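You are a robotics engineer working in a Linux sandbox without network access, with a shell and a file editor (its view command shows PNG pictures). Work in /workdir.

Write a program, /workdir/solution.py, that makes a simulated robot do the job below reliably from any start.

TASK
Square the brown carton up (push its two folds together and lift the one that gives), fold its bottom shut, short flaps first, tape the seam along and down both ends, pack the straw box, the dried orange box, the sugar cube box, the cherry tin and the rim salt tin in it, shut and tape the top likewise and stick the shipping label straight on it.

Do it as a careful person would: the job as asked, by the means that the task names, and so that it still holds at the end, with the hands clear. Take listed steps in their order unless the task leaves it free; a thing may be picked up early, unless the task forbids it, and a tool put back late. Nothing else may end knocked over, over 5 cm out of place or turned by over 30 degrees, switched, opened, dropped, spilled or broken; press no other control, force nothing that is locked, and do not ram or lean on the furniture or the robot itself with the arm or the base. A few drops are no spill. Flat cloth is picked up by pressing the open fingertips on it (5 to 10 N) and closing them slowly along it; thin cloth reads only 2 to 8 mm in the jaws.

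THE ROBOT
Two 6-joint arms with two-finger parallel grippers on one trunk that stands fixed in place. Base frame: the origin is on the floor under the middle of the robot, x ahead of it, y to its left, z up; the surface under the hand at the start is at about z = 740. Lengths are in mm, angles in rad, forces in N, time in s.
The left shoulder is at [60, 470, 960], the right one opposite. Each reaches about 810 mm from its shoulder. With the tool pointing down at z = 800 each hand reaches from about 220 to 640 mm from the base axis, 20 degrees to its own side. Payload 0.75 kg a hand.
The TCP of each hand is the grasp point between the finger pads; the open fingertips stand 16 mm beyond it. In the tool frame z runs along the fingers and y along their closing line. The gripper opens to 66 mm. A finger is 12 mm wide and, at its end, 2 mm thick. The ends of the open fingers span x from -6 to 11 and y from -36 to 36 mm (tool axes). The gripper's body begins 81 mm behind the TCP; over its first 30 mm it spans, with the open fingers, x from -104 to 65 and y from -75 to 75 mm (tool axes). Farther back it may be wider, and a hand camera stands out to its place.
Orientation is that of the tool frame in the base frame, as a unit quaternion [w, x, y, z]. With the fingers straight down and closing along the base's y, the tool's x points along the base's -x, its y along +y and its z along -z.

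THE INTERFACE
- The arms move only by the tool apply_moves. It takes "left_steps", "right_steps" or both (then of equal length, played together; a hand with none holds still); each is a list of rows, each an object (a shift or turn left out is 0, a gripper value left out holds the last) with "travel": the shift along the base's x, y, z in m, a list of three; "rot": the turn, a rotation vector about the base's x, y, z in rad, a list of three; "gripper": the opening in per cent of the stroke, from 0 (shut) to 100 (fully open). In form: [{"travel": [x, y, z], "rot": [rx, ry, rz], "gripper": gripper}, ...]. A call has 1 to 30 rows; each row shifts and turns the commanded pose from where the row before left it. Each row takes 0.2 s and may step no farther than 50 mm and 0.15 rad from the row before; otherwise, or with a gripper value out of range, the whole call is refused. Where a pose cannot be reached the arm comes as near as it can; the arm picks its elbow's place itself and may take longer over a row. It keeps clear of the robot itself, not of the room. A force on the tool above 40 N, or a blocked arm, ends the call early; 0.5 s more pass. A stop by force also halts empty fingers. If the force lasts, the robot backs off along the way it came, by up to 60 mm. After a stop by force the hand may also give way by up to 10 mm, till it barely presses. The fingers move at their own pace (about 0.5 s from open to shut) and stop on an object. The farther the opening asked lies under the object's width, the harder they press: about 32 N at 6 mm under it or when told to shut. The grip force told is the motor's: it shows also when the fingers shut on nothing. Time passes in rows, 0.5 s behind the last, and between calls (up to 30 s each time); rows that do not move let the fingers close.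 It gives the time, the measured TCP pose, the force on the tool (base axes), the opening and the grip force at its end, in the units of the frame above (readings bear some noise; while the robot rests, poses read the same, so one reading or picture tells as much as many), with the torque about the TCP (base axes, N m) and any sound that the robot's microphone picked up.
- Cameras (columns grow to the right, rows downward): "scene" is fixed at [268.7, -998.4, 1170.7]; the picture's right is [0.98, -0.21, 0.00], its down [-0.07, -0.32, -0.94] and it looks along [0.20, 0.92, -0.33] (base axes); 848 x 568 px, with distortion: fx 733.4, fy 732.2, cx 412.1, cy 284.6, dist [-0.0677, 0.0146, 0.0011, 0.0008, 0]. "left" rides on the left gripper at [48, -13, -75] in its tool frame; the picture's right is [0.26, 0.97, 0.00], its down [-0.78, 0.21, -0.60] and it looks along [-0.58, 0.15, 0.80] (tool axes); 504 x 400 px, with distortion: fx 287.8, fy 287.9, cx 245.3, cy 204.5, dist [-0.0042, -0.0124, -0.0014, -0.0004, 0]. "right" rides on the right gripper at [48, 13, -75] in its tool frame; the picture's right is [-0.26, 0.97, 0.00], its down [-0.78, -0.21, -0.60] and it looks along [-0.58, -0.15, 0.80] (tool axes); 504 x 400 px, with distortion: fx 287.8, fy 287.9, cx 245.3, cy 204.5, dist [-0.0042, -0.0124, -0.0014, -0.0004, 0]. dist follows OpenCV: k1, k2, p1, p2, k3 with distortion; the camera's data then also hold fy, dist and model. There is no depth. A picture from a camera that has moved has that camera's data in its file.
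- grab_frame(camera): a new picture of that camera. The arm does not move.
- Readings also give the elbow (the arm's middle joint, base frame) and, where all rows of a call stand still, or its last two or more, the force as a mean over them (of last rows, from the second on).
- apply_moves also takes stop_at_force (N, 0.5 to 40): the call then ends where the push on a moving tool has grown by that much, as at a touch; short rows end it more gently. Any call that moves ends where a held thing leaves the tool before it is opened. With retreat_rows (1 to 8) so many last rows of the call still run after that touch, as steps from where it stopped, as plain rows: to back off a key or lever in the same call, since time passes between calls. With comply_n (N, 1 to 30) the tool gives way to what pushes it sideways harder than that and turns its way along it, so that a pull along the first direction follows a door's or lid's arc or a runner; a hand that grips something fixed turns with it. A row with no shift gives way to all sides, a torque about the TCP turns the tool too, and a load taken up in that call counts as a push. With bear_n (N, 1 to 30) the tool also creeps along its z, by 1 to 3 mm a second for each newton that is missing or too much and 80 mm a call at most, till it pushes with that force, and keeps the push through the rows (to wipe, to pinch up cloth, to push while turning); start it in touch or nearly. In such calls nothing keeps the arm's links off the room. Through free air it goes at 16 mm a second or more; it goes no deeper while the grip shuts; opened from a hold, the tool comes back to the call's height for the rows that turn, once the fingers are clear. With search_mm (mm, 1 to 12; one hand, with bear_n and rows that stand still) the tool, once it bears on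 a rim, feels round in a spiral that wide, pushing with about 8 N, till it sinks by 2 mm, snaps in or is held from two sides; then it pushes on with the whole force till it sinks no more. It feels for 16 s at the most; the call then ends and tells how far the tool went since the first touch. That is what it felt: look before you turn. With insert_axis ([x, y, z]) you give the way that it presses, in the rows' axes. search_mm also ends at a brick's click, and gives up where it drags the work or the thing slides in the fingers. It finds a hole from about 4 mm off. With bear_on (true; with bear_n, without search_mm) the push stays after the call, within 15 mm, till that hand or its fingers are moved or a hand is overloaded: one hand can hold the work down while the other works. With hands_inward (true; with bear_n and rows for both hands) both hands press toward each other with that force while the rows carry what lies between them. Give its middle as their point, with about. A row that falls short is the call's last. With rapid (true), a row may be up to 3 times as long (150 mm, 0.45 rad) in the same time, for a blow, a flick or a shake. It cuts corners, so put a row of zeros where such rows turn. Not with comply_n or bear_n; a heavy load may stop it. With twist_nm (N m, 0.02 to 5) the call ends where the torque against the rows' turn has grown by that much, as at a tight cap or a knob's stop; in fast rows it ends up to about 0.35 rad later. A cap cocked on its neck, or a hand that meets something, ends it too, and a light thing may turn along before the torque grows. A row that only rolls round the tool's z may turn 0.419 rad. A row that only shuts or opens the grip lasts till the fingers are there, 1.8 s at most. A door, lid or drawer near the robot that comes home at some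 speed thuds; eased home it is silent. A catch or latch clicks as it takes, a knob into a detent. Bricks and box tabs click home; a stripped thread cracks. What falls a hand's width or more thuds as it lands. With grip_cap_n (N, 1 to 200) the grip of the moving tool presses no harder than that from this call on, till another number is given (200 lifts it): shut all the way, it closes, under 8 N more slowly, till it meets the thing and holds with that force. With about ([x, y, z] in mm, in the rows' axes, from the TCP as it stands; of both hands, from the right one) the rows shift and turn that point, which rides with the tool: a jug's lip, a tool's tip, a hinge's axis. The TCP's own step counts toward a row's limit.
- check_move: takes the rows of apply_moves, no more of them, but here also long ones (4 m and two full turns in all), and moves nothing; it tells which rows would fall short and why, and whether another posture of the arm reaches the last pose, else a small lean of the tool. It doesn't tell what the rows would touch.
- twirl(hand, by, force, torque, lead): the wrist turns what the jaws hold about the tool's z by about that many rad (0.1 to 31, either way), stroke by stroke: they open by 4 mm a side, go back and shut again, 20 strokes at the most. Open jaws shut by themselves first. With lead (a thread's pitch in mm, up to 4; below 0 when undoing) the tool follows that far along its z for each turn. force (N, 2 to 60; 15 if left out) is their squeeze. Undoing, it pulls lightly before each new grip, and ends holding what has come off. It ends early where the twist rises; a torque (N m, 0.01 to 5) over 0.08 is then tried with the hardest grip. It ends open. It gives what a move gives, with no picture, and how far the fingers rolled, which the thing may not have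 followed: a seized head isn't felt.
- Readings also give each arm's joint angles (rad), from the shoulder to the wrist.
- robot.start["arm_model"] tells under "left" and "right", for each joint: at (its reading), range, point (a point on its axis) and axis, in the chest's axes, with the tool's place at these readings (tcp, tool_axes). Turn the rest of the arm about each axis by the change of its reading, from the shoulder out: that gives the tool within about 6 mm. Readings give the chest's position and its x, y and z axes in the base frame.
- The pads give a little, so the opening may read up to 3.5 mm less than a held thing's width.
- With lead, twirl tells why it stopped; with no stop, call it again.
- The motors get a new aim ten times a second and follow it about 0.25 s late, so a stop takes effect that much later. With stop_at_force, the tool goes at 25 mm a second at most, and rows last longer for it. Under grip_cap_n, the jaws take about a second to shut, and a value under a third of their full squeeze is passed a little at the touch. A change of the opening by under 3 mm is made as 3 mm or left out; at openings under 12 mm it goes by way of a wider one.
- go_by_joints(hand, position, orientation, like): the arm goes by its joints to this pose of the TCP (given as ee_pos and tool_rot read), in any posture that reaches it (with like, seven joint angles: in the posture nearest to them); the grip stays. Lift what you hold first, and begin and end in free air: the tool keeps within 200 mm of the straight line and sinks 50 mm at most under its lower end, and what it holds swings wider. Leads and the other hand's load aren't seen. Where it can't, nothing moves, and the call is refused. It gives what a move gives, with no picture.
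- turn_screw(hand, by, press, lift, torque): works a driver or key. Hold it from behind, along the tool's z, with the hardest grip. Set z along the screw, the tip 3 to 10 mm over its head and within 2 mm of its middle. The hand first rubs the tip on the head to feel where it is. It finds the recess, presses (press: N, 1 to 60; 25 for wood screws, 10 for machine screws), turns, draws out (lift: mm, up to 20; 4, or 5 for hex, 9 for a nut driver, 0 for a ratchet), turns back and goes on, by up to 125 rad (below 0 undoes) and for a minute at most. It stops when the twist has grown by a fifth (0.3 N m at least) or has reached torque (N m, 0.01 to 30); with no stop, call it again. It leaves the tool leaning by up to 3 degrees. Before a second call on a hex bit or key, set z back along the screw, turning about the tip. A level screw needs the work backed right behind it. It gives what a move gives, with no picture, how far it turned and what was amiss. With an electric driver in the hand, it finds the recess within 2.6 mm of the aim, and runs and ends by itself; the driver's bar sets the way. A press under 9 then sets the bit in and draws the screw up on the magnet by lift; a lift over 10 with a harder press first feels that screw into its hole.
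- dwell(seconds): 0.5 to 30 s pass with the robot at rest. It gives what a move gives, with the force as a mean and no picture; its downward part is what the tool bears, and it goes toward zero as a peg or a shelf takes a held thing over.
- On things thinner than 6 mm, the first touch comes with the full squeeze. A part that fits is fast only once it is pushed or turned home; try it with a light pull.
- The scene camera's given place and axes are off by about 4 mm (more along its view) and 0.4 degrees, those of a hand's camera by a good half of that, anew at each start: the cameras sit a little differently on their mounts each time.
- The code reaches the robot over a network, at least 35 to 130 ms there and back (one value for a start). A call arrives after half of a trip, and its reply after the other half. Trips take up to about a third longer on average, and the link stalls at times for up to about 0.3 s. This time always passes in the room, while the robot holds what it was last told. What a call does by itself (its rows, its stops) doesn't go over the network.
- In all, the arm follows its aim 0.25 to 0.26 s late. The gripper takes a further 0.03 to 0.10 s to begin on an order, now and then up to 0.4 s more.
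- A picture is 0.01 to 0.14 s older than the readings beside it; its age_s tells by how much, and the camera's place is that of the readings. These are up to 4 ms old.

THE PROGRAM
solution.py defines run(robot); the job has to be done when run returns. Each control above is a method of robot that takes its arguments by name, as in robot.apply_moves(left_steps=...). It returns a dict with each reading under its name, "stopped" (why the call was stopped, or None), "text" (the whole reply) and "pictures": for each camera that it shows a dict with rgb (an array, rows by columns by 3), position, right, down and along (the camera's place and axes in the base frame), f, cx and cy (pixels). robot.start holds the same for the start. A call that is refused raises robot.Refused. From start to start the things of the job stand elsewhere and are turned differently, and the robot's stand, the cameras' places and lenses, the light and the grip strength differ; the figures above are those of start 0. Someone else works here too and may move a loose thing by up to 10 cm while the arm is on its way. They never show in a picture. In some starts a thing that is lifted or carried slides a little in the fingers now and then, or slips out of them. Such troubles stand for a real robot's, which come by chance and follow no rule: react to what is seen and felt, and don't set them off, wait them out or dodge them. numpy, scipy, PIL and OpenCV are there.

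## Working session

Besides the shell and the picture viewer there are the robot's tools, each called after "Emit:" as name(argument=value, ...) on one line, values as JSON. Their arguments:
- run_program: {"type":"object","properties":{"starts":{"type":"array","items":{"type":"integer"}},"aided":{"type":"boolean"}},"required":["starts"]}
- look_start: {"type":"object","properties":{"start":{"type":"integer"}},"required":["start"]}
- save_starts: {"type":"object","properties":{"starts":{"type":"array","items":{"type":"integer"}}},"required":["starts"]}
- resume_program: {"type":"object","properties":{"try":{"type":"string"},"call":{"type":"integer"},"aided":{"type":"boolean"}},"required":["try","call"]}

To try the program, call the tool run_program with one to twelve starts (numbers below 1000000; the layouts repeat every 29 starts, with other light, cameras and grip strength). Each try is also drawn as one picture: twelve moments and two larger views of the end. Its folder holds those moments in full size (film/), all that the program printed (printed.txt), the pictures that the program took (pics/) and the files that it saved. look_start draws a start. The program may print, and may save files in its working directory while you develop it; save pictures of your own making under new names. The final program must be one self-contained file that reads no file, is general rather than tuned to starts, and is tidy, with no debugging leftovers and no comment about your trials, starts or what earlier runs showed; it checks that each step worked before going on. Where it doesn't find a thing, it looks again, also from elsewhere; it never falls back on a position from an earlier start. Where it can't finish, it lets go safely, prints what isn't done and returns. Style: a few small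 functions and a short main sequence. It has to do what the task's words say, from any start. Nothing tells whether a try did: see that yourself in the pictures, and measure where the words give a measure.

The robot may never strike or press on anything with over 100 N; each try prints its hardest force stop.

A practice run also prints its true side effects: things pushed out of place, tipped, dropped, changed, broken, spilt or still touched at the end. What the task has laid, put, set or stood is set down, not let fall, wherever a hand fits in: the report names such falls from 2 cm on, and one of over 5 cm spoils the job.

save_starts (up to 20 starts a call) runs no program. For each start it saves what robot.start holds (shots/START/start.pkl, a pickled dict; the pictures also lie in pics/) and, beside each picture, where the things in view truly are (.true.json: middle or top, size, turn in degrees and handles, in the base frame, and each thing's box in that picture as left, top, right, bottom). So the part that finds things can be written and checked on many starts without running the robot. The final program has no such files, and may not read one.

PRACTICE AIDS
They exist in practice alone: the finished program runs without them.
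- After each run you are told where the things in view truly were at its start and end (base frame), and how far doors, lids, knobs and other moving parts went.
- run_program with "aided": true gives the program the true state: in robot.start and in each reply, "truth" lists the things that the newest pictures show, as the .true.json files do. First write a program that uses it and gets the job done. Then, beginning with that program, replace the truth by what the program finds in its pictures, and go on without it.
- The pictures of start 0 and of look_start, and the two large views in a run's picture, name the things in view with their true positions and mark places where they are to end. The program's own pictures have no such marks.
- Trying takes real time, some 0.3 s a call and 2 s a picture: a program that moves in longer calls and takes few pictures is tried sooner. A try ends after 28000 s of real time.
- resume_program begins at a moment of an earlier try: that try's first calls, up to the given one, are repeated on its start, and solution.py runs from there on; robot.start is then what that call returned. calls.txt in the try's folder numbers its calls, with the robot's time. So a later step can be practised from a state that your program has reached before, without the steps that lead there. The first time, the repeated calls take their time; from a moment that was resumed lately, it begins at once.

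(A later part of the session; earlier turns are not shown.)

```bash
cd /workdir && wc -l core.py see.py steps.py job.py && cat core.py
```

```text
  693 core.py
  284 see.py
  591 steps.py
  397 job.py
 1965 total
import cv2
import numpy as np
from scipy.ndimage import map_coordinates
from scipy.optimize import least_squares
from scipy.spatial.transform import Rotation

X, Y, Z = np.eye(3)
TABLE = 740.0


class Failed(Exception):
    """A step that could not be done."""


def persist(tries, step, recover):
    """Do a step; each time that it fails, recover and begin it again."""
    for attempt in range(tries - 1):
        try:
            return step(attempt)
        except Failed as trouble:
            print(f"Trying again, as {trouble}.")
            recover()
    return step(tries - 1)


# ---------------------------------------------------------------- geometry

def vec(*values):
    return np.array(values, float)


def unit(v):
    return np.asarray(v, float) / np.linalg.norm(v)


def rot(vector):
    return cv2.Rodrigues(np.asarray(vector, float))[0]


def turn(axis, degrees):
    return rot(unit(axis) * np.radians(degrees))


def rotvec(matrix):
    return Rotation.from_matrix(matrix).as_rotvec()


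def cos(degrees):
    return np.cos(np.radians(degrees))


def sin(degrees):
    return np.sin(np.radians(degrees))


def level(degrees):
    return vec(cos(degrees), sin(degrees), 0)


def bearing(v):
    return np.degrees(np.arctan2(v[1], v[0]))


def pose(position=(0, 0, 0), axes=np.eye(3)):
    m = np.eye(4)
    m[:3, :3], m[:3, 3] = axes, position
    return m


def inverse(m):
    return pose(-m[:3, :3].T @ m[:3, 3], m[:3, :3].T)


def apply(m, points):
    return np.asarray(points, float) @ m[:3, :3].T + m[:3, 3]


def shifted(m, by):
    return pose(m[:3, 3] + by, m[:3, :3])


def axes_from(z, x=None, y=None):
    """Axes with the given z and with x (or y) as near as may be to the one given."""
    z = unit(z)
    y = unit(np.cross(z, x)) if x is not None else unit(y - z * (z @ y))
    return np.column_stack([np.cross(y, z), y, z])


def between(a, b, t):
    return pose(a[:3, 3] + (b[:3, 3] - a[:3, 3]) * t, rot(rotvec(b[:3, :3] @ a[:3, :3].T) * t) @ a[:3, :3])


def gap(a, b):
    """Distance (mm) and angle (rad) between two poses."""
    return np.linalg.norm(a[:3, 3] - b[:3, 3]), np.linalg.norm(rotvec(b[:3, :3] @ a[:3, :3].T))


# ---------------------------------------------------------------- the arms

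UPPER_ARM, FOREARM, HAND, CRANK = 305.94, 300.0, 199.7, 0.1974
LOW = vec(-3.054, -1.815, 0.035, -3.054, -1.833, -3.054)
HIGH = vec(3.054, 1.222, 3.107, 3.054, 2.199, 3.054)
SOFTNESS = vec(0.33, 0.33, 0.25, 0.7, 0.4, 3.0)     # of the joints, in degrees per N m
STROKE = 66.0


class Arm:
    """Kinematics of one arm, the errors of its readings and what it was last told."""

    def __init__(self, name, side):
        self.name, self.side = name, side
        self.shoulder = vec(60, 470 * side, 960)
        self.camera = pose((48, -13 * side, -75), axes_from((-0.577, 0.154 * side, 0.802), x=(0.257 * side, 0.966, 0)))
        self.offset = np.zeros(6)       # true joint angles less the read ones
        self.mount = np.zeros(6)        # the camera's true place on the hand less the given one
        self.tip = np.zeros(3)          # the fingers' true place on the hand less the given one
        self.bias = np.zeros(6)         # learned part of how far the joints trail everywhere
        self.trim = np.zeros(6)         # and in the present posture
        self.slack = np.zeros(6)        # which way each joint last moved, -1 to 1
        self.load = np.zeros(6)         # the force that the tool is to exert, and the moment about its TCP
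        self.adrift = False             # whether its command is known only roughly
        self.read = self.q = self.aim = None

    def chain(self, q):
        """Tool pose, and a point on and the direction of each joint's axis."""
        base = rot(-self.side * q[0] * Z)
        elbow = self.shoulder + base @ rot(Y * (q[1] + CRANK)) @ Z * UPPER_ARM
        fore = base @ rot(Y * (q[1] + q[2]))
        wrist = elbow + fore[:, 2] * FOREARM
        rolled = fore @ rot(-self.side * q[3] * Z)
        tool = rolled @ rot(Y * q[4]) @ rot(-self.side * q[5] * Z)
        points = np.array([self.shoulder, self.shoulder, elbow, wrist, wrist, wrist])
        axes = np.array([-self.side * Z, base[:, 1], base[:, 1],
                         -self.side * fore[:, 2], rolled[:, 1], -self.side * tool[:, 2]])
        return pose(wrist + tool[:, 2] * HAND, tool), points, axes

    def nominal(self, q):
        return self.chain(q)[0]

    def forward(self, q):
        return self.nominal(q) @ pose(self.tip)

    def solutions(self, tool, margin=0.08):
        """The elbow-up joint angles that give this tool pose, within the joints' ranges."""
        w = apply(tool, -self.tip - Z * HAND) - self.shoulder
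        d = np.linalg.norm(w)
        if not 120 < d < UPPER_ARM + FOREARM - 3:
            return []
        heading, slope = np.arctan2(w[1], w[0]), np.arctan2(np.hypot(w[0], w[1]), w[2])
        upper = slope - np.arccos((UPPER_ARM ** 2 + d * d - FOREARM ** 2) / (2 * UPPER_ARM * d)) - CRANK
        fore = slope + np.arccos((FOREARM ** 2 + d * d - UPPER_ARM ** 2) / (2 * FOREARM * d))
        m = (rot(heading * Z) @ rot(fore * Y)).T @ tool[:3, :3]
        found = []
        for s in (1, -1):
            q = vec(-self.side * heading, upper, fore - upper, -self.side * np.arctan2(s * m[1, 2], s * m[0, 2]),
                    s * np.arccos(np.clip(m[2, 2], -1, 1)), -self.side * np.arctan2(s * m[2, 1], -s * m[2, 0]))
            if (q - self.offset > LOW + margin).all() and (q - self.offset < HIGH - margin).all():
                found.append(q)
        return found

    def solve(self, tool, near=None):
        """The joint angles nearest to the given ones, or else those with the wrist bent the usual way."""
        found = self.solutions(tool)
        if not found:
            raise Failed(f"the {self.name} arm cannot reach {np.round(tool[:3, 3])}")
        return found[0] if near is None else min(found, key=lambda q: np.abs(q - near).sum())

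    def weight_torques(self, q):
        """Torque (N m) of the arm's own weight about the shoulder and the elbow."""
        tool, (shoulder, _, elbow, wrist, _, _), axes = self.chain(q)
        ahead = np.cross(axes[1], Z) * 9.81e-3
        hand, fore = wrist + tool[:3, 2] * 75, (elbow + wrist) / 2
        return (ahead @ (0.56 * (elbow - shoulder) + 0.75 * (fore - shoulder) + hand - shoulder),
                ahead @ (0.75 * (fore - elbow) + hand - elbow))

    def true_joints(self, read):
        return read + self.offset + vec(0, np.radians(0.025) * (self.weight_torques(read)[0] - 6), 0, 0, 0, 0)

    def aim_for(self, q, slack):
        """The pose to command so that, after sag, friction and load, the joints truly stand at q."""
        shoulder, elbow = self.weight_torques(q)
        tool, points, axes = self.chain(q)
        wrist = axes @ np.cross(Z, tool[:3, 2])
        sag = vec(0, -0.18 * shoulder, -0.08 * elbow, -0.55 * wrist[3], -0.35 * wrist[4], 0)
        friction = vec(0.2, 0.44 + 0.08 * abs(shoulder), 0.45, 0.17, 0.21, 0.24)
        strain = SOFTNESS * (np.c_[np.cross(axes, tool[:3, 3] - points), axes] @ self.load) / 1000
        lead = np.radians(sag + friction * slack + strain) + self.bias + self.trim
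        return self.nominal(2 * q - self.true_joints(q) + lead)

    @property
    def goal(self):
        """Where the tool is meant to be."""
        return self.forward(self.q)

    @property
    def tool(self):
        """Where the tool truly is."""
        return self.forward(self.true_joints(self.read))


class Rig:
    """Both arms and the cameras, in true coordinates."""

    def __init__(self, robot):
        self.robot = robot
        self.left, self.right = self.arms = Arm("left", 1), Arm("right", -1)
        self.tones, self.heard = {}, ""
        self.take(robot.start)
        for arm in self.arms:
            self.jump(arm, parked(arm))

    def take(self, reply):
        if "left_ee_pos" in reply:
            self.reply = reply
            for arm in self.arms:
                arm.read = np.delete(reply[arm.name + "_joint angles"], 2).astype(float)
        return reply

    def call(self, control, **arguments):
        reply = getattr(self.robot, control)(**arguments)
        self.heard += "".join(line for line in reply["text"].splitlines() if line.startswith("heard"))
        return self.take(reply)

    def drive(self, arms, control, **arguments):
        """A call that moves these arms, and has to run to its end."""
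        try:
            reply = self.call(control, **arguments)
            trouble = reply["stopped"] or "out of reach" in reply["text"] and "out of reach"
        except self.robot.Refused as refusal:
            trouble = refusal
        if trouble:
            for arm in arms:
                self.resync(arm)
            raise Failed(f"a move was cut short ({trouble})")

    def jump(self, arm, q):
        """Go far by the robot's own planner, which also makes its command known."""
        arm.q, arm.slack, arm.trim = q, np.sign(q - arm.read), np.zeros(6)
        arm.aim, arm.adrift = arm.aim_for(q, arm.slack), False
        self.drive([arm], "go_by_joints", hand=arm.name, position=arm.aim[:3, 3].tolist(), like=np.insert(q, 2, 0).tolist(),
                   orientation=np.roll(Rotation.from_matrix(arm.aim[:3, :3]).as_quat(), 1).tolist())

    def resync(self, arm):
        arm.q, arm.slack, arm.trim, arm.load = arm.true_joints(arm.read), np.zeros(6), np.zeros(6), np.zeros(6)
        arm.aim, arm.adrift = arm.aim_for(arm.q, arm.slack), True

    def width(self, arm):
        return self.reply[arm.name + "_grip_width"]

    def force(self, arm):
        return np.array(self.reply[arm.name + "_force"], float)

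    def look(self, arm=None):
        """A new picture from a hand's camera, or from the scene's."""
        name = arm.name if arm else "scene"
        view = View(self.call("grab_frame", camera=name)["pictures"][name], arm)
        self.tones.setdefault(name, view.balance(self.tones.get(name)))
        return view

    def play(self, tracks, grips=None, loads=None, **options):
        """Run through lists of joint angles, one row each, easing into the loads."""
        count = max(len(track) for track in tracks.values())
        for first in range(0, count, 30):
            steps = {}
            for arm, track in tracks.items():
                rows = steps[arm.name + "_steps"] = []
                for i in range(first, min(first + 30, count)):
                    q = track[min(i, len(track) - 1)]
                    arm.slack = np.clip(arm.slack + (q - arm.q) / 0.004, -1, 1)
                    arm.trim = arm.trim * np.exp(-np.abs(q - arm.q) / 0.1)
                    if loads and arm in loads:
                        arm.load = arm.load + (np.pad(loads[arm], (0, 6 - len(loads[arm]))) - arm.load) / (count - i)
                    aim = arm.aim_for(q, arm.slack)
                    distance, angle = gap(arm.aim, aim)
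                    aim = between(arm.aim, aim, min(1, 49.5 / max(distance, 1), 0.149 / max(angle, 0.01)))
                    rows.append({"travel": ((aim[:3, 3] - arm.aim[:3, 3]) / 1000).tolist(),
                                 "rot": rotvec(aim[:3, :3] @ arm.aim[:3, :3].T).tolist()})
                    if grips and arm in grips:
                        rows[-1]["gripper"] = float(np.clip(100 * grips[arm] / STROKE, 0, 100))
                    arm.q, arm.aim = q, aim
            self.drive(tracks, "apply_moves", **steps, **options)

    def move(self, ways, speed=120, grips=None, **options):
        """Move the tools in straight lines through their lists of poses, in step with each other."""
        tracks = {arm: [arm.q] for arm in ways}
        for poses in zip(*ways.values()):
            starts = [arm.forward(tracks[arm][-1]) for arm in ways]
            longest = max(max(d, 330 * a) for d, a in map(gap, starts, poses))
            count = max(1, int(np.ceil(longest / (0.2 * speed))))
            for arm, start, end in zip(ways, starts, poses):
                for i in range(count):
                    tracks[arm].append(arm.solve(between(start, end, (i + 1) / count), tracks[arm][-1]))
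        self.play({arm: track[1:] for arm, track in tracks.items()}, grips, **options)

    def go(self, arm, *poses, grip=None, **options):
        self.move({arm: poses}, grips=None if grip is None else {arm: grip}, **options)

    def swing(self, targets, grips=None, speed=190):
        """Move to the given joint angles through joint space."""
        tracks = {}
        for arm, q in targets.items():
            if arm.adrift or q[4] * arm.q[4] < 0.03:
                self.jump(arm, q)
            fine = [arm.forward(arm.q + (q - arm.q) * t) for t in np.linspace(0, 1, 13)]
            longest = 12 * max(max(d, 330 * a) for d, a in map(gap, fine, fine[1:]))
            count = int(max(longest, 200 * np.abs(q - arm.q).max()) / (0.2 * speed)) + 1
            tracks[arm] = [arm.q + (q - arm.q) * (i + 1) / count for i in range(count)]
        self.play(tracks, grips)

    def grip(self, arm, width, **options):
        self.play({arm: [arm.q]}, {arm: width}, **options)

    def bear(self, loads, rows=4):
        """Where the tools stand, come to exert these forces."""
        self.play({arm: [arm.q] * rows for arm in loads}, loads=loads)

    def settle(self, *arms, within=1.2):
        """In free air, take out what the joints still trail."""
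        for _ in range(3):
            late = [arm for arm in arms if gap(arm.tool, arm.goal)[0] > within]
            if not late:
                return
            for arm in late:
                error = arm.q - arm.true_joints(arm.read)
                off = np.abs(error) > 0.0015
                arm.bias = arm.bias + 0.1 * error
                arm.trim = arm.trim + off * np.where(error * arm.slack > 0, 0.8, 0.4) * error
                arm.slack = np.where(off, np.sign(error), arm.slack)
            self.play({arm: [arm.q] for arm in late})


# ---------------------------------------------------------------- pictures

CARD_WARMTH = 0.35      # log(red / blue) of the carton, above the table's


class View:
    """A picture, with the true place of the camera that took it."""

    def __init__(self, picture, arm=None):
        self.rgb, self.arm = picture["rgb"], arm
        self.matrix = np.array([[picture["f"], 0, picture["cx"]], [0, picture["fy"], picture["cy"]], [0, 0, 1]])
        self.dist = np.array(picture["dist"], float)
        self.pose = pose(picture["position"], axes_from(picture["along"], x=picture["right"]))
        if arm:
            self.read = arm.read
            self.on_hand = inverse(arm.nominal(arm.read)) @ self.pose
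            self.place()
        smooth = cv2.GaussianBlur(self.rgb.astype(np.float32), (0, 0), 0.7) + 4
        red, green, blue = np.log(smooth).transpose(2, 0, 1)
        self.warm, self.green, self.bright = red - blue, green - (red + blue) / 2, smooth.max(2)
< truncated lines 358-393 >

    def project(self, points, camera=None):
        camera = self.pose if camera is None else camera
        c = (np.asarray(points, float) - camera[:3, 3]) @ camera[:3, :3]
        depth = np.maximum(c[..., 2], 5)
        x, y = c[..., 0] / depth, c[..., 1] / depth
        k1, k2, p1, p2, k3 = self.dist
        r2 = np.minimum(x * x + y * y, 1.6)
        scale = 1 + r2 * (k1 + r2 * (k2 + r2 * k3))
        u = x * scale + 2 * p1 * x * y + p2 * (r2 + 2 * x * x)
        v = y * scale + p1 * (r2 + 2 * y * y) + 2 * p2 * x * y
        return np.stack([u, v], -1) * self.matrix[[0, 1], [0, 1]] + self.matrix[:2, 2]

    def sample(self, image, points, outside=0):
        uv = self.project(points)
        return map_coordinates(image, [uv[..., 1], uv[..., 0]], order=1, cval=outside)

    def on_level(self, pixels, z):
        flat = cv2.undistortPoints(np.asarray(pixels, float).reshape(-1, 1, 2), self.matrix, self.dist).reshape(-1, 2)
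        rays = np.c_[flat, np.ones(len(flat))] @ self.pose[:3, :3].T
        return self.pose[:3, 3] + rays * ((z - self.pose[2, 3]) / rays[:, 2:])


# ---------------------------------------------------------------- fitting shapes to pictures

CUBE = np.array([[i, j, k] for i in (-0.5, 0.5) for j in (-0.5, 0.5) for k in (-0.5, 0.5)])


def block(centre, size, axes=np.eye(3)):
    return np.asarray(centre, float) + (CUBE * size) @ axes.T


def drum(centre, diameter, height):
    ring = np.linspace(0, 360, 32, endpoint=False)
    return centre + np.array([(cos(a) * diameter / 2, sin(a) * diameter / 2, z * height) for a in ring for z in (-0.5, 0.5)])


def ramp(image, low, high):
    return np.clip((image - low) / (high - low), 0, 1)


def hulls(view, parts, camera=None):
    """The picture of convex parts: their corners' pixels, the order round each, and the mask of all."""
    pixels = view.project(parts, camera)
    rings = [cv2.convexHull(p.astype(np.float32), returnPoints=False)[:, 0] for p in pixels]
    mask = np.zeros(view.bright.shape, np.uint8)
    for p, ring in zip(pixels, rings):
        cv2.fillConvexPoly(mask, np.round(p[ring] * 8).astype(np.int32), 1, shift=3)
    return pixels, rings, cv2.morphologyEx(mask, cv2.MORPH_CLOSE, np.ones((5, 5), np.uint8))


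def spots(parts, marks):
    """Points on edges, each given as part, corner, next corner and share of the way."""
    part, first, second = marks[:, :3].astype(int).T
    return parts[part, first] * (1 - marks[:, 3:]) + parts[part, second] * marks[:, 3:]


def outline(view, parts, camera=None, spacing=6):
    """Marks along the parts' common outline, with their pixels and outward normals."""
    pixels, rings, mask = hulls(view, parts, camera)
    marks, normals = [(0, 0, 0, 0)], [(0, 0)]
    for part, (p, ring) in enumerate(zip(pixels, rings)):
        for i, j in zip(ring, np.roll(ring, -1)):
            edge = p[j] - p[i]
            length = np.linalg.norm(edge)
            if 0.5 * spacing < length < 2000:
                normal = vec(edge[1], -edge[0]) / length
                count = max(1, int(length / spacing))
                marks += [(part, i, j, (k + 0.5) / count) for k in range(count)]
                normals += [normal * np.sign(normal @ (p[i] - p.mean(0)))] * count
    marks, normals = np.array(marks, float)[1:], np.array(normals, float)[1:]
    at = view.project(spots(parts, marks), camera)
    beyond = at + 2 * normals
    keep = map_coordinates(mask, [beyond[:, 1], beyond[:, 0]], order=0, cval=1) == 0
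    return marks[keep], at[keep], normals[keep]


def find_steps(inside, outside, at, normals, reach):
    """Along each normal, the pixel where 'inside' gives way to 'outside', and whether there is one."""
    along = np.arange(-reach - 3, reach + 3.1, 0.5)
    line = at[:, None] + normals[:, None] * along[None, :, None]
    ins, outs = (map_coordinates(image, [line[..., 1], line[..., 0]], order=1) for image in (inside, outside))
    ins, outs = (np.lib.stride_tricks.sliding_window_view(a, 13, axis=1) for a in (ins, outs))
    score = ins[..., :5].mean(2) * outs[..., 8:].mean(2)
    best = np.argmax(score * (1 - 0.2 * np.abs(along[6:-6]) / reach), 1)
    rows = np.arange(len(at))
    share = ins[rows, best] / (ins[rows, best] + outs[rows, best] + 1e-3)
    return score[rows, best] > 0.5, at + normals * (along[best + 6] + (share.sum(1) - 6.5) / 2)[:, None]


def fit(pictures, build, start, sigma, reaches, spacing=6):
    """Adjust the numbers of a shape, build(numbers), until its outline lies on the pictures' edges.

    Each picture is a view, its images of inside and outside, and which of the parts they show.
    Returns the numbers and the share of the outline's visible marks that found their edge."""
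    numbers = np.array(start, float)
    for reach in reaches:
        parts, matches, seen = build(numbers), [], 0
        for view, (inside, outside), which in pictures:
            marks, at, normals = outline(view, parts[which], spacing=spacing)
            if len(marks):
                found, edge = find_steps(inside, outside, at, normals, reach)
                matches.append((view, which, marks[found], edge[found], normals[found]))
                seen += (map_coordinates(inside + outside, [at[:, 1], at[:, 0]], order=0) > 0.5).sum()

        def misses(x):
            shape = build(x)
            return np.concatenate([((view.project(spots(shape[which], marks)) - edge) * normals).sum(1)
                                   for view, which, marks, edge, normals in matches] + [(x - start) / sigma])

        numbers = least_squares(misses, numbers, loss="soft_l1", f_scale=max(0.5, reach / 8),
                                x_scale=sigma, max_nfev=8).x
    return numbers, (np.abs(misses(numbers)[:-len(numbers)]) < 1.5).sum() / max(seen, 25)


def agreement(view, inside, outside, parts):
    """The share of the parts' visible outline that lies on an edge of the picture; 1 if next to none is visible."""
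    _, at, normals = outline(view, parts)
    found, edge = find_steps(inside, outside, at, normals, 3)
    seen = (map_coordinates(inside + outside, [at[:, 1], at[:, 0]], order=0) > 0.5).sum()
    return (found & (np.linalg.norm(edge - at, axis=1) < 2)).sum() / seen if seen > 30 else 1


def overlap(views, colours, parts):
    """How many more pixels of their own colour than of another these parts cover."""
    return sum((hulls(view, parts)[2] * np.subtract(*colours(view))).sum() for view in views)


def layers(views, colours, which=slice(None)):
    return [(view, colours(view), which) for view in views]


def search(views, parts, colours, headings, allowed=None):
    """The score, and the x, y and heading, at which these parts cover the most of their colour with the least round them."""
    xs, ys, height = np.arange(80, 880, 4.0), np.arange(-740, 720, 4.0), parts[..., 2].mean()
    grid = np.stack([*np.meshgrid(xs, ys, indexing="ij"), np.full((len(xs), len(ys)), TABLE + height)], -1)
    inside, outside = np.sum([[view.sample(image, grid) for image in colours(view)] for view in views], 0)
    evidence = (inside / np.maximum(inside + outside, 1)).astype(np.float32)
    half, best = int(np.abs(parts[..., :2]).max() / 2.8) + 7, (-1, None)
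    for heading in headings:
        mask = np.zeros((2 * half + 1,) * 2, np.uint8)
        for corners in parts @ turn(Z, heading).T:
            cv2.fillConvexPoly(mask, cv2.convexHull(np.round(corners[:, 1::-1] / 4 + half).astype(np.int32)), 1)
        rim = cv2.dilate(mask, cv2.getStructuringElement(cv2.MORPH_ELLIPSE, (13, 13))) - mask
        score = cv2.filter2D(evidence, -1, mask / mask.sum() - rim / rim.sum(), borderType=cv2.BORDER_CONSTANT)
        if allowed:
            score[~allowed(grid[..., :2])] = -1
        i, j = np.unravel_index(score.argmax(), score.shape)
        if score[i, j] > best[0]:
            best = score[i, j], vec(xs[i], ys[j], heading)
    return best


# ---------------------------------------------------------------- the carton's shape

LENGTH, WIDTH, BOARD, FLAP = 240.0, 170.0, 3.6, 86.0
HINGE_HEIGHTS = 51.0, 47.0      # of the long and the short flaps, from the walls' middle


def carton_parts(square, bottom=(0, 0, 0, 0), top=(0, 0, 0, 0)):
    """Walls and flaps round the carton's middle: x along it, y across it, z to its top.

    square is the angle at the folds; the flaps' angles go front, right, back, left, and 90 is shut."""
    across = vec(-cos(square), sin(square), 0) * WIDTH / 2
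    corners = [X * LENGTH / 2 - across, -X * LENGTH / 2 - across, -X * LENGTH / 2 + across, X * LENGTH / 2 + across]
    parts = []
    for i in range(4):
        first, second = corners[i], corners[(i + 1) % 4]
        span, along, height = np.linalg.norm(second - first), unit(second - first), HINGE_HEIGHTS[i % 2]
        inward = vec(along[1], -along[0], 0)
        middle = (first + second - inward * BOARD) / 2
        parts.append(block(middle, (span, BOARD, 2 * height), np.column_stack([along, inward, Z])))
        for end, angle in ((-Z, bottom[i]), (Z, top[i])):
            out, face = end * cos(angle) + inward * sin(angle), inward * cos(angle) - end * sin(angle)
            parts.append(block(middle + end * height + out * FLAP / 2, (span - 4, BOARD, FLAP),
                               np.column_stack([along, face, out])))
    return np.array(parts)


def on_table(x, y, heading, z=0):
    return pose((x, y, TABLE + z), turn(Z, heading))


LYING = np.column_stack([Y, Z, X])      # the carton on its front wall, its top away from the robot
FLAT = apply(pose(Z * (BOARD + WIDTH / 2 * sin(2)), LYING), carton_parts(2))
FINGERTIPS = np.array([[(x, side * (STROKE / 2 + y), z)
                        for z, xs, ys in ((16, (-1.2, 8.6), (0, 1.5)), (-6, (-7, 12.9), (1, 11.7)))
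                        for x in xs for y in ys] for side in (1, -1)])


# ---------------------------------------------------------------- finding the flat carton, and calibrating on it

def fit_fingers(arm, views):
    """Find the camera's place on the hand from where the open fingertips show."""
    for reach in (18, 8, 4, 3):
        matches = []
        for view in views:
            view.place()
            marks, at, normals = outline(view, FINGERTIPS, view.mounted, spacing=4)
            light = ramp(view.bright / np.percentile(view.bright[:150], 70), 0.35, 0.8)
            found, edge = find_steps(1 - light, light, at, normals, reach)
            found &= spots(FINGERTIPS, marks)[:, 2] > -4
            matches.append((view, spots(FINGERTIPS, marks[found]), edge[found], normals[found]))

        def misses(x):
            return np.concatenate([((view.project(points, shifted(view.mounted, x - arm.mount[:3])) - edge) * normals)
                                   .sum(1) for view, points, edge, normals in matches] + [x / 2.5])

        arm.mount[:3] = least_squares(misses, arm.mount[:3], loss="soft_l1", f_scale=0.5).x


def fit_arms(arms, views, place):
    """Find the errors of the arms' readings, and the flat carton's place, from pictures of it."""
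    spread = np.r_[np.radians([1, 0.7, 0.7, 2, 2, 2, 0.25, 0.25, 0.25]), 1.5, 1.5, 1.5]
    sigma, start = np.r_[100, 100, 20, spread, spread], np.r_[place, np.zeros(24)]
    numbers, images = start, [view.cardboard() for view in views]

    def adopt(x):
        for arm, errors in zip(arms, x[3:].reshape(2, -1)):
            arm.offset, arm.mount[3:], arm.tip = np.split(errors, (6, 9))
        for view in views:
            view.place()
        return apply(on_table(*x[:3]), FLAT)

    for reach in (36, 24, 12, 6, 3, 3):
        parts, matches = adopt(numbers), []
        for view, (inside, outside) in zip(views, images):
            marks, at, normals = outline(view, parts, spacing=9)
            found, edge = find_steps(inside, outside, at, normals, reach)
            matches.append((view, marks[found], edge[found], normals[found]))

        def misses(x):
            shape = adopt(x)
            return np.concatenate([((view.project(spots(shape, marks)) - edge) * normals).sum(1)
                                   for view, marks, edge, normals in matches] + [2 * (x - start) / sigma])

        numbers = least_squares(misses, numbers, loss="soft_l1", f_scale=max(0.5, reach / 8),
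                                x_scale=sigma, max_nfev=5).x
    parts = adopt(numbers)
    return numbers[:3], sorted(agreement(view, *image, parts) for view, image in zip(views, images))[2]


DOWN = turn(Y, 180)


def viewpoint(arm, eye, target, down):
    """The tool pose that puts the camera at eye, with target above the picture's middle."""
    axes = axes_from(np.subtract(target, eye), y=np.asarray(down, float)) @ turn(X, -10)
    return pose(eye, axes) @ inverse(arm.camera)


def parked(arm):
    return arm.solve(pose((290, 440 * arm.side, 1100), turn(Z, -20 * arm.side) @ DOWN))


def park(rig, *arms):
    rig.swing({arm: parked(arm) for arm in arms}, {arm: STROKE for arm in arms})


def varied_postures(arm, target, count):
    """Joint angles that show the target to the arm's camera and differ as much as may be."""
    chance, found = np.random.default_rng(0), []
    for _ in range(1500):
        eye = chance.uniform((220, -60, 1040), (480, 430, 1260)) * (1, arm.side, 1)
        tool = viewpoint(arm, eye, target, turn(Z, chance.uniform(-180, 180)) @ X)
        if tool[2, 3] > 980 and tool[0, 3] < 500 and tool[2, 2] < -0.3:
            found += [q for q in arm.solutions(tool, 0.35) if q[4] > 0.35 and abs(q[3]) < 1.5 and abs(q[5]) < 2]
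    found, chosen = np.array(found), [parked(arm)]
    for _ in range(count):
        apart = np.linalg.norm((found[:, None] - np.array(chosen)) * (3, 3, 2, 1, 1, 0.7), axis=2).min(1)
        chosen.append(found[apart.argmax()])
    return sorted(chosen[1:], key=lambda q: q[5])


def overview(rig, arm, across):
    tool = viewpoint(arm, (330, 170 * arm.side + across, 1230), (440, across, TABLE), X)
    rig.swing({arm: arm.solve(tool)})
    view = rig.look(arm)
    park(rig, arm)
    return view


def survey(rig):
    """Find the flat carton and calibrate both arms on it. Returns its pose, and the pictures."""
    views = []
    for across in (0, 150, -150):
        views += [overview(rig, arm, across) for arm in rig.arms]
        score, place = search(views, FLAT, View.cardboard, range(-45, 46, 3))
        if score > 0.5:
            break
    else:
        raise Failed("the flat carton was not found")
    for arm in rig.arms:
        for q in varied_postures(arm, vec(*place[:2], TABLE), 8):
            rig.swing({arm: q})
            views.append(rig.look(arm))
        park(rig, arm)
        fit_fingers(arm, [view for view in views if view.arm is arm])
    views.append(overview(rig, rig.left, across))
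    place, agreed = fit_arms(rig.arms, views, place)
    for arm in rig.arms:
        arm.q = arm.true_joints(arm.q)
    print('survey agreement', round(agreed, 2))
    if agreed < 0.55:
        raise Failed("the pictures of the flat carton do not agree")
    return on_table(*place), views
```

```bash
cd /workdir && sed -n 355,396p core.py; cat see.py
```

```text
        arm = self.arm
        self.mounted = pose(self.on_hand[:3, 3] + arm.mount[:3], rot(arm.mount[3:]) @ self.on_hand[:3, :3])
        self.tool = arm.forward(arm.true_joints(self.read))
        self.pose = self.tool @ self.mounted

    def balance(self, tone=None):
        """Make the colours relative to the table's; without a guess at its tone, find it beside the carton's."""
        grid = np.stack(np.meshgrid(np.arange(280, 660, 5.0), np.arange(-480, 520, 5.0), [TABLE]), -1).reshape(-1, 3)
        warm, green, bright = (self.sample(image, grid) for image in (self.warm, self.green, self.bright))
        lit = (bright > 60) & (np.abs(green) < 0.13)
        if tone is None:
            levels = np.arange(-0.2, 1.0, 0.01)
            table, card = ((np.abs(warm[lit, None] - levels - d) < 0.05).sum(0) for d in (0, CARD_WARMTH))
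            tone = vec(levels[np.argmax(table * (card + 0.1 * lit.sum()))], 0.02)
        table = lit & (np.abs(warm - tone[0]) < 0.09)
        if table.sum() > 150:
            tone = vec(np.median(warm[table]), np.median(green[table]))
        self.warm, self.green = self.warm - tone[0], self.green - tone[1]
        return tone

    def cardboard(self):
        """How much each pixel looks like the carton, and how much like the table."""
        plain = ramp(np.abs(self.green - 0.01), 0.17, 0.1)
        warm = ramp(self.warm, 0.02, CARD_WARMTH - 0.02)
        return (warm * plain * ramp(self.warm, 0.72, 0.58) * ramp(self.bright, 28, 42),
                (1 - warm) * ramp(self.bright, 45, 60))

    def tinted(self, warm, green):
        """How much each pixel has this colour, and how much another one."""
        share = (self.warm * warm + self.green * green) / (warm ** 2 + green ** 2)
        astray = np.abs(self.warm * green - self.green * warm) / (warm ** 2 + green ** 2)
        inside = ramp(share, 0.25, 0.65) * ramp(astray / np.maximum(share, 0.5), 0.5, 0.3) * ramp(self.bright, 18, 30)
        return inside, (1 - inside) * ramp(self.bright, 45, 60)

    def project(self, points, camera=None):
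        camera = self.pose if camera is None else camera
        c = (np.asarray(points, float) - camera[:3, 3]) @ camera[:3, :3]
        depth = np.maximum(c[..., 2], 5)
        x, y = c[..., 0] / depth, c[..., 1] / depth
        k1, k2, p1, p2, k3 = self.dist
        r2 = np.minimum(x * x + y * y, 1.6)
        scale = 1 + r2 * (k1 + r2 * (k2 + r2 * k3))
from core import *
from operator import itemgetter, methodcaller


# ---------------------------------------------------------------- the things on the table

class Thing:
    """Something that lies on the table: how it looks, the room that it takes and where it was last seen."""

    def __init__(self, name, parts, colours, headings, span, bulk=None, least=0.3):
        self.name, self.colours, self.span, self.bulk, self.least = name, colours, span, bulk, least
        self.shapes = [(np.array(parts), headings)]
        self.parts, self.headings = self.shapes[0]
        self.pose, self.floor = None, 0

    @property
    def size(self):
        return np.ptp(self.parts, axis=(0, 1))

    def solids(self):
        return [(self.pose @ pose(centre), size) for centre, size in self.bulk or [(Z * self.size[2] / 2, self.size)]]

    @property
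    def tumbled(self):
        return self.parts is not self.shapes[0][0]

    def rim(self, at):
        return apply(at, lattice(self.size * (-0.5, -0.5, 0.3), self.size * (0.5, 0.5, 0.3), 15))

    def allowed(self, grid):
        """Where it may be: near its last place, or else within its span of y and short of the leaflet."""
        if self.pose is not None:
            return np.linalg.norm(grid - self.pose[:2, 3], axis=-1) < 140
        return (self.span[0] < grid[..., 1]) & (grid[..., 1] < self.span[1]) & (grid[..., 0] < self.span[2])

    def find(self, views, tumbled=False):
        """True if the pictures show it. Glare may hide its colour but for its edges, so its last place is tried too."""
        last = vec(0, 0, 0) if self.pose is None else vec(*self.pose[:2, 3], bearing(self.pose[:3, 0]))
        best = self.least, None, None
        self.dbg = 0, last, 0
        for i, (parts, headings) in enumerate(self.shapes if tumbled else self.shapes[:1]):
            score, guess = search(views, parts, self.colours, headings, self.allowed)
            for start in [guess] * int(score > self.least - 0.05) + [last] * (self.pose is not None):
                place, matched = fit(layers(views, self.colours), lambda x: apply(on_table(*x, self.floor), parts),
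                                     start, vec(30, 30, 30), (12, 6, 3, 3), 4)
                if matched - 0.2 * (i > 0) > best[0]:
                    best = matched - 0.2 * (i > 0), place, (parts, headings); self.dbg = score, place, matched
        _, place, shape = best
        if shape:
            self.parts, self.headings = shape
            self.pose = on_table(*place[:2], last[2] + (place[2] - last[2] + 90) % 180 - 90, self.floor)
        return shape is not None


class Item(Thing):
    """A box or a tin. Its slot tells where it goes, along and across the carton, and how the hand has to lean there."""

    def __init__(self, name, size, tint, slot):
        (length, width, height), headings = size, range(-90, 90, 10)
        if length == width:
            shapes = [(drum(0 * Z, width, height), [0]), (drum(0 * Z, width, height)[:, [0, 2, 1]], headings)]
        else:
            shapes = [(block(0 * Z, sides), headings) for sides in (size, (length, height, width), (width, height, length))]
        super().__init__(name, [], methodcaller("tinted", *tint), None, (-160, 720, 800))
        self.shapes = [(np.array([corners + Z * corners[:, 2].max()]), headings) for corners, headings in shapes]
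        (self.parts, self.headings), self.tint, self.slot = self.shapes[0], np.array(tint), slot

    @property
    def round(self):
        return len(self.headings) == 1


def all_items():
    return [Item("straw box", (140, 36, 26), (-0.62, 0.2), (-40, -40, 15)),
            Item("dried orange box", (85, 52, 34), (1.14, 0.03), (-68, 40, 28)),
            Item("sugar cube box", (70, 46, 30), (-0.36, -0.4), (18, 40, 0)),
            Item("cherry tin", (52, 52, 40), (0.91, -0.54), (87, 48, -26)),
            Item("rim salt tin", (54, 54, 28), (0, 0.46), (66, -42, -14))]


def red(view):
    inside = ramp(-view.green, 0.08, 0.22) * ramp(view.bright, 22, 35)
    return inside, (1 - inside) * ramp(view.bright, 45, 60)


GUN_PARTS = np.array([np.tile(block((-88, -17, 0), (129, 19.5, 35.5)), (8, 1)), drum(vec(36.5, 9.5, 0), 108, 48)])


def tape_gun():
    bulk = [((-88, -17, 24), (130, 20, 48)), ((36, 9, 29), (100, 100, 58)), ((115, -35, 29), (80, 56, 58))]
    handle, hub = GUN_PARTS[0] + Z * 29, drum(vec(36.5, 9.5, 55), 74, 3)
    return Thing("tape gun", [handle, hub], red, range(-50, 51, 5), (-560, -150, 700), bulk, 0.55)


def paper(view):
    white = ramp(view.warm, 0.0, -0.1) * ramp(np.abs(view.green), 0.2, 0.1) * ramp(view.bright, 70, 110)
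    return white, 1 - white


LABEL = vec(114, 76, 0.2)


def shipping_label():
    return Thing("shipping label", [block(Z * 75, LABEL)], paper, range(-60, 61, 5), (-700, -250, 670), [((12, 0, 38), (138, 100, 76))])


def aim_camera(arm, target, offsets):
    """Joint angles that show the target from the first of these offsets that the arm reaches."""
    for offset in offsets:
        for down in (X, turn(Z, -45 * arm.side) @ X, turn(Z, 45 * arm.side) @ X):
            tool = viewpoint(arm, target + offset, target, down)
            if ease(arm, [tool]) > 0.15:
                return arm.solve(tool)
    raise Failed(f"the {arm.name} camera cannot be aimed at {np.round(target)}")


def look_at(rig, arm, x, y):
    """A picture of this place on the table, from over the carton's height."""
    target = vec(x, y, TABLE)
    back = (arm.shoulder + X * 150 - target) * (1, 1, 0)
    rig.swing({arm: aim_camera(arm, target, [back * share + Z * 380 for share in np.arange(0.1, 1, 0.1)])}, {arm: STROKE})
    return rig.look(arm)


def seek(rig, thing, tumbled=False):
    """Look straight at the thing, from where it was last seen or else from where it shows on its side of the table."""
    arm, last = rig.left if thing.span[1] > 0 else rig.right, thing.pose
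    for spot in None, (450, 330), (580, 150), (600, 450), (350, 520), (330, 200), (560, -50), (350, -50):
        if spot:
            thing.pose, thing.floor, tumbled = None, 0, True
            thing.find([look_at(rig, arm, spot[0], spot[1] * arm.side)], True)
        views = []
        for by in [] if thing.pose is None else [(0, 0), (-45, 30), (-45, -30)]:
            views.append(look_at(rig, arm, *thing.pose[:2, 3] + by))
            expected = thing.pose
            if thing.find(views[-2:], tumbled) and gap(expected, thing.pose)[0] < 40:
                return
    thing.pose = last
    raise Failed(f"the {thing.name} was not found")


def gun_in_hand(rig):
    """The pose of the hand on the gun, from the red handle and the amber roll as its camera sees them."""
    view = rig.look(rig.right)
    red, amber = ramp(-view.green, 0.12, 0.3), ramp(view.warm + view.green, 0.55, 0.9)

    def grip(x):
        return pose(x[:3], turn(Z, x[3]) @ turn(Y, -x[4]) @ turn(X, 180))

    x, matched = fit([(view, (red, 1 - red), slice(1)), (view, (amber, 1 - amber), slice(1, 2))],
                     lambda x: apply(view.tool @ inverse(grip(x)), GUN_PARTS),
                     vec(-51, -17, -3, 0, 46), vec(8, 1, 4, 1, 10), (30, 15, 8, 4, 4))
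    rig.dbg = x, matched
    if matched < 0.2 or not 25 < x[4] < 62:
        raise Failed("the tape gun does not sit well in the hand")
    return grip(x)


def label_at(rig, expected, pivot, droop):
    """The label's pose, from the left camera, if it were not bent down at the pivot by about this angle."""
    def placed(x):
        return expected @ pose(pivot + (*x[:2], 0), turn(Z, x[2]))

    for offset in (-130, 110, 230), (-60, 190, 220):
        rig.swing({rig.left: aim_camera(rig.left, expected[:3, 3], [offset + vec(-0.6, 1, 0) * more for more in (0, 40, 80)])},
                  {rig.left: STROKE})
        x, matched = fit(layers([rig.look(rig.left)], paper),
                         lambda x: apply(placed(x) @ pose(axes=turn(Y, x[3])), [block(-pivot, LABEL)]),
                         vec(0, 0, 0, droop), vec(5, 5, 6, 1 + droop / 6), (30, 15, 7, 3, 3), 4)
        rig.dbg = x, matched; print('label', x, matched)
        if matched > 0.35:
            return placed(x) @ pose(-pivot)
    raise Failed("the shipping label is not where it should be")


OPEN, SHORT_SHUT, SHUT = (0, 0, 0, 0), (0, 78, 0, 78), (90, 90, 90, 90)
FLAP_STATES = [OPEN, (0, 0, 0, 78), (0, 78, 0, 0), SHORT_SHUT, (0, 80, 50, 80), (50, 80, 0, 80), (50, 80, 50, 80), SHUT]


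def locate(rig, guess, upper=OPEN, arms=None, squares=(90,)):
    """Look at the carton. Returns its pose, the angle at its folds and the state of the flaps at its z end."""
    lying, arms, views = guess[2, 1] > 0.5, arms or rig.arms, []
    lower = [90 * (guess[2, 3] < TABLE + 70 and not lying)] * 4

    def placed(x):
        height = TABLE + BOARD + WIDTH / 2 * sin(x[3]) if lying else guess[2, 3]
        return pose((*guess[:2, 3] + x[:2], height), turn(Z, x[2]) @ guess[:3, :3])

    def shape(x):
        return apply(placed(x), carton_parts(x[3], lower, x[4:]))

    def fitted(*start):
        return fit(layers(views, View.cardboard), shape, vec(*start), vec(30, 30, 10, 10, 4, 4, 4, 4), (30, 15, 7, 3, 3), 9)

    for back, aside, lookers in (60, 230, arms), (130, 120, arms[-1:]), (-20, 290, arms):
        offsets = [vec(-back - more, aside + more, 330) for more in (0, 50, 100)]
        rig.swing({arm: aim_camera(arm, guess[:3, 3], offsets * vec(1, arm.side, 1)) for arm in lookers},
                  {arm: STROKE for arm in lookers})
        views += [rig.look(arm) for arm in lookers]
        if len(views) > 1:
            x, matched = fitted(0, 0, 0, squares[0], *upper)
            if matched < 0.62:
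                x, matched = max((fitted(dx, dy, 0, square, *upper) for square in squares
                                  for dx in (-60, 0, 60) for dy in (-60, 0, 60)), key=itemgetter(1))
            flaps = max(FLAP_STATES, key=lambda state: overlap(views, View.cardboard, shape(np.r_[x[:4], state])))
            if flaps != upper and not lying:
                x, matched = fitted(*x[:4], *flaps)
            rig.dbg = x, matched
            if matched > 0.5:
                return placed(x), x[3], flaps
    raise Failed("the carton was not found where it should be")


def shows_inside(rig, carton, item):
    """True if the item's colour shows in the open carton. Paled by glare it counts too, unless it then looks like cardboard."""
    tints = [1.15 * item.tint] + [0.4 * item.tint - (0.12, 0)] * int(abs(item.tint[1]) > 0.1)
    floor = apply(carton, lattice((-115, -80, -20), (115, 80, -20), 3))
    for along in item.slot[0], -60, 60:
        target = apply(carton, (along, 0, 0))
        back = unit((rig.left.shoulder - target) * (1, 1, 0))
        rig.swing({rig.left: aim_camera(rig.left, target, [back * by + Z * 330 for by in range(40, 200, 30)])}, {rig.left: STROKE})
        view = rig.look(rig.left)
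        share = max((view.sample(view.tinted(*tint)[0], floor) > 0.9).mean() for tint in tints)
        print('  inside', item.name, round(share, 3))
        if share > 0.01:
            return True
    return False


# ---------------------------------------------------------------- reach and room

def stretch(arm, tool):
    return np.linalg.norm(apply(tool, -Z * HAND) - arm.shoulder)


def ease(arm, poses):
    """How far (rad, or dm of reach) the arm stays from its limits on the way through these poses."""
    margin, last = 1, None
    for tool in poses:
        found = [q for q in arm.solutions(tool, 0) if q[4] > 0]
        if not found or last is not None and np.abs(found[0] - last).max() > 2:
            return -1
        last = found[0]
        margin = min(margin, (605 - stretch(arm, tool)) / 100, last[4] - 0.1,
                     *(last - arm.offset - LOW), *(HIGH - last + arm.offset))
    return margin


def easiest(arm, ways, enough=0.3):
    """The first of these lists of poses that the arm follows with ease, or else the easiest."""
    return max(ways, key=lambda poses: min(enough, ease(arm, poses)))


def higher(arm, tool, height):
    """So much higher, and nearer to the shoulder where the arm would not reach."""
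    out = apply(tool, -Z * HAND) + Z * height - arm.shoulder
    excess = np.linalg.norm(out[:2]) - np.sqrt(max(592 ** 2 - out[2] ** 2, 0))
    return shifted(tool, Z * height - unit(out * (1, 1, 0)) * max(excess, 0))


def lattice(low, high, spacing=25):
    axes = [np.linspace(a, b, int(np.ceil((b - a) / spacing)) + 1) for a, b in zip(low, high)]
    return np.stack(np.meshgrid(*axes), -1).reshape(-1, 3)


PLATFORM = pose((32, 0, 683)), (300, 1600, 300)      # that the arms stand on
HAND_BODY = np.vstack([lattice((-22, -75, -105), (22, 75, -78), 30), lattice((45, -30, -97), (65, 30, -75), 30),
                       lattice((-104, -22, -135), (-60, 22, -97), 44), lattice((-30, -30, -225), (30, 30, -105), 60)])
FINGER = np.array([(x, y, z) for z, xs, thick in ((16, (-1.2, 8.6), 2), (5, (-4, 11), 7), (-6, (-7, 13), 12),
                                                  (-28, (-17, 20), 17), (-50, (-27, 27), 20)) for x in xs for y in (0, thick)])


def hand_at(tool, opening):
    finger = FINGER + Y * opening / 2
    return apply(tool, np.vstack([HAND_BODY, finger, finger * (1, -1, 1)]))


def clearance(points, solids):
    """The least distance from the points to the boxes, each a pose and a size; below 0 inside one."""
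    least = 1000
    for centre, size in solids:
        beyond = np.abs(apply(inverse(centre), points)) - np.divide(size, 2)
        least = min(least, (np.linalg.norm(np.maximum(beyond, 0), axis=-1) + np.minimum(beyond.max(-1), 0)).min())
    return least
```

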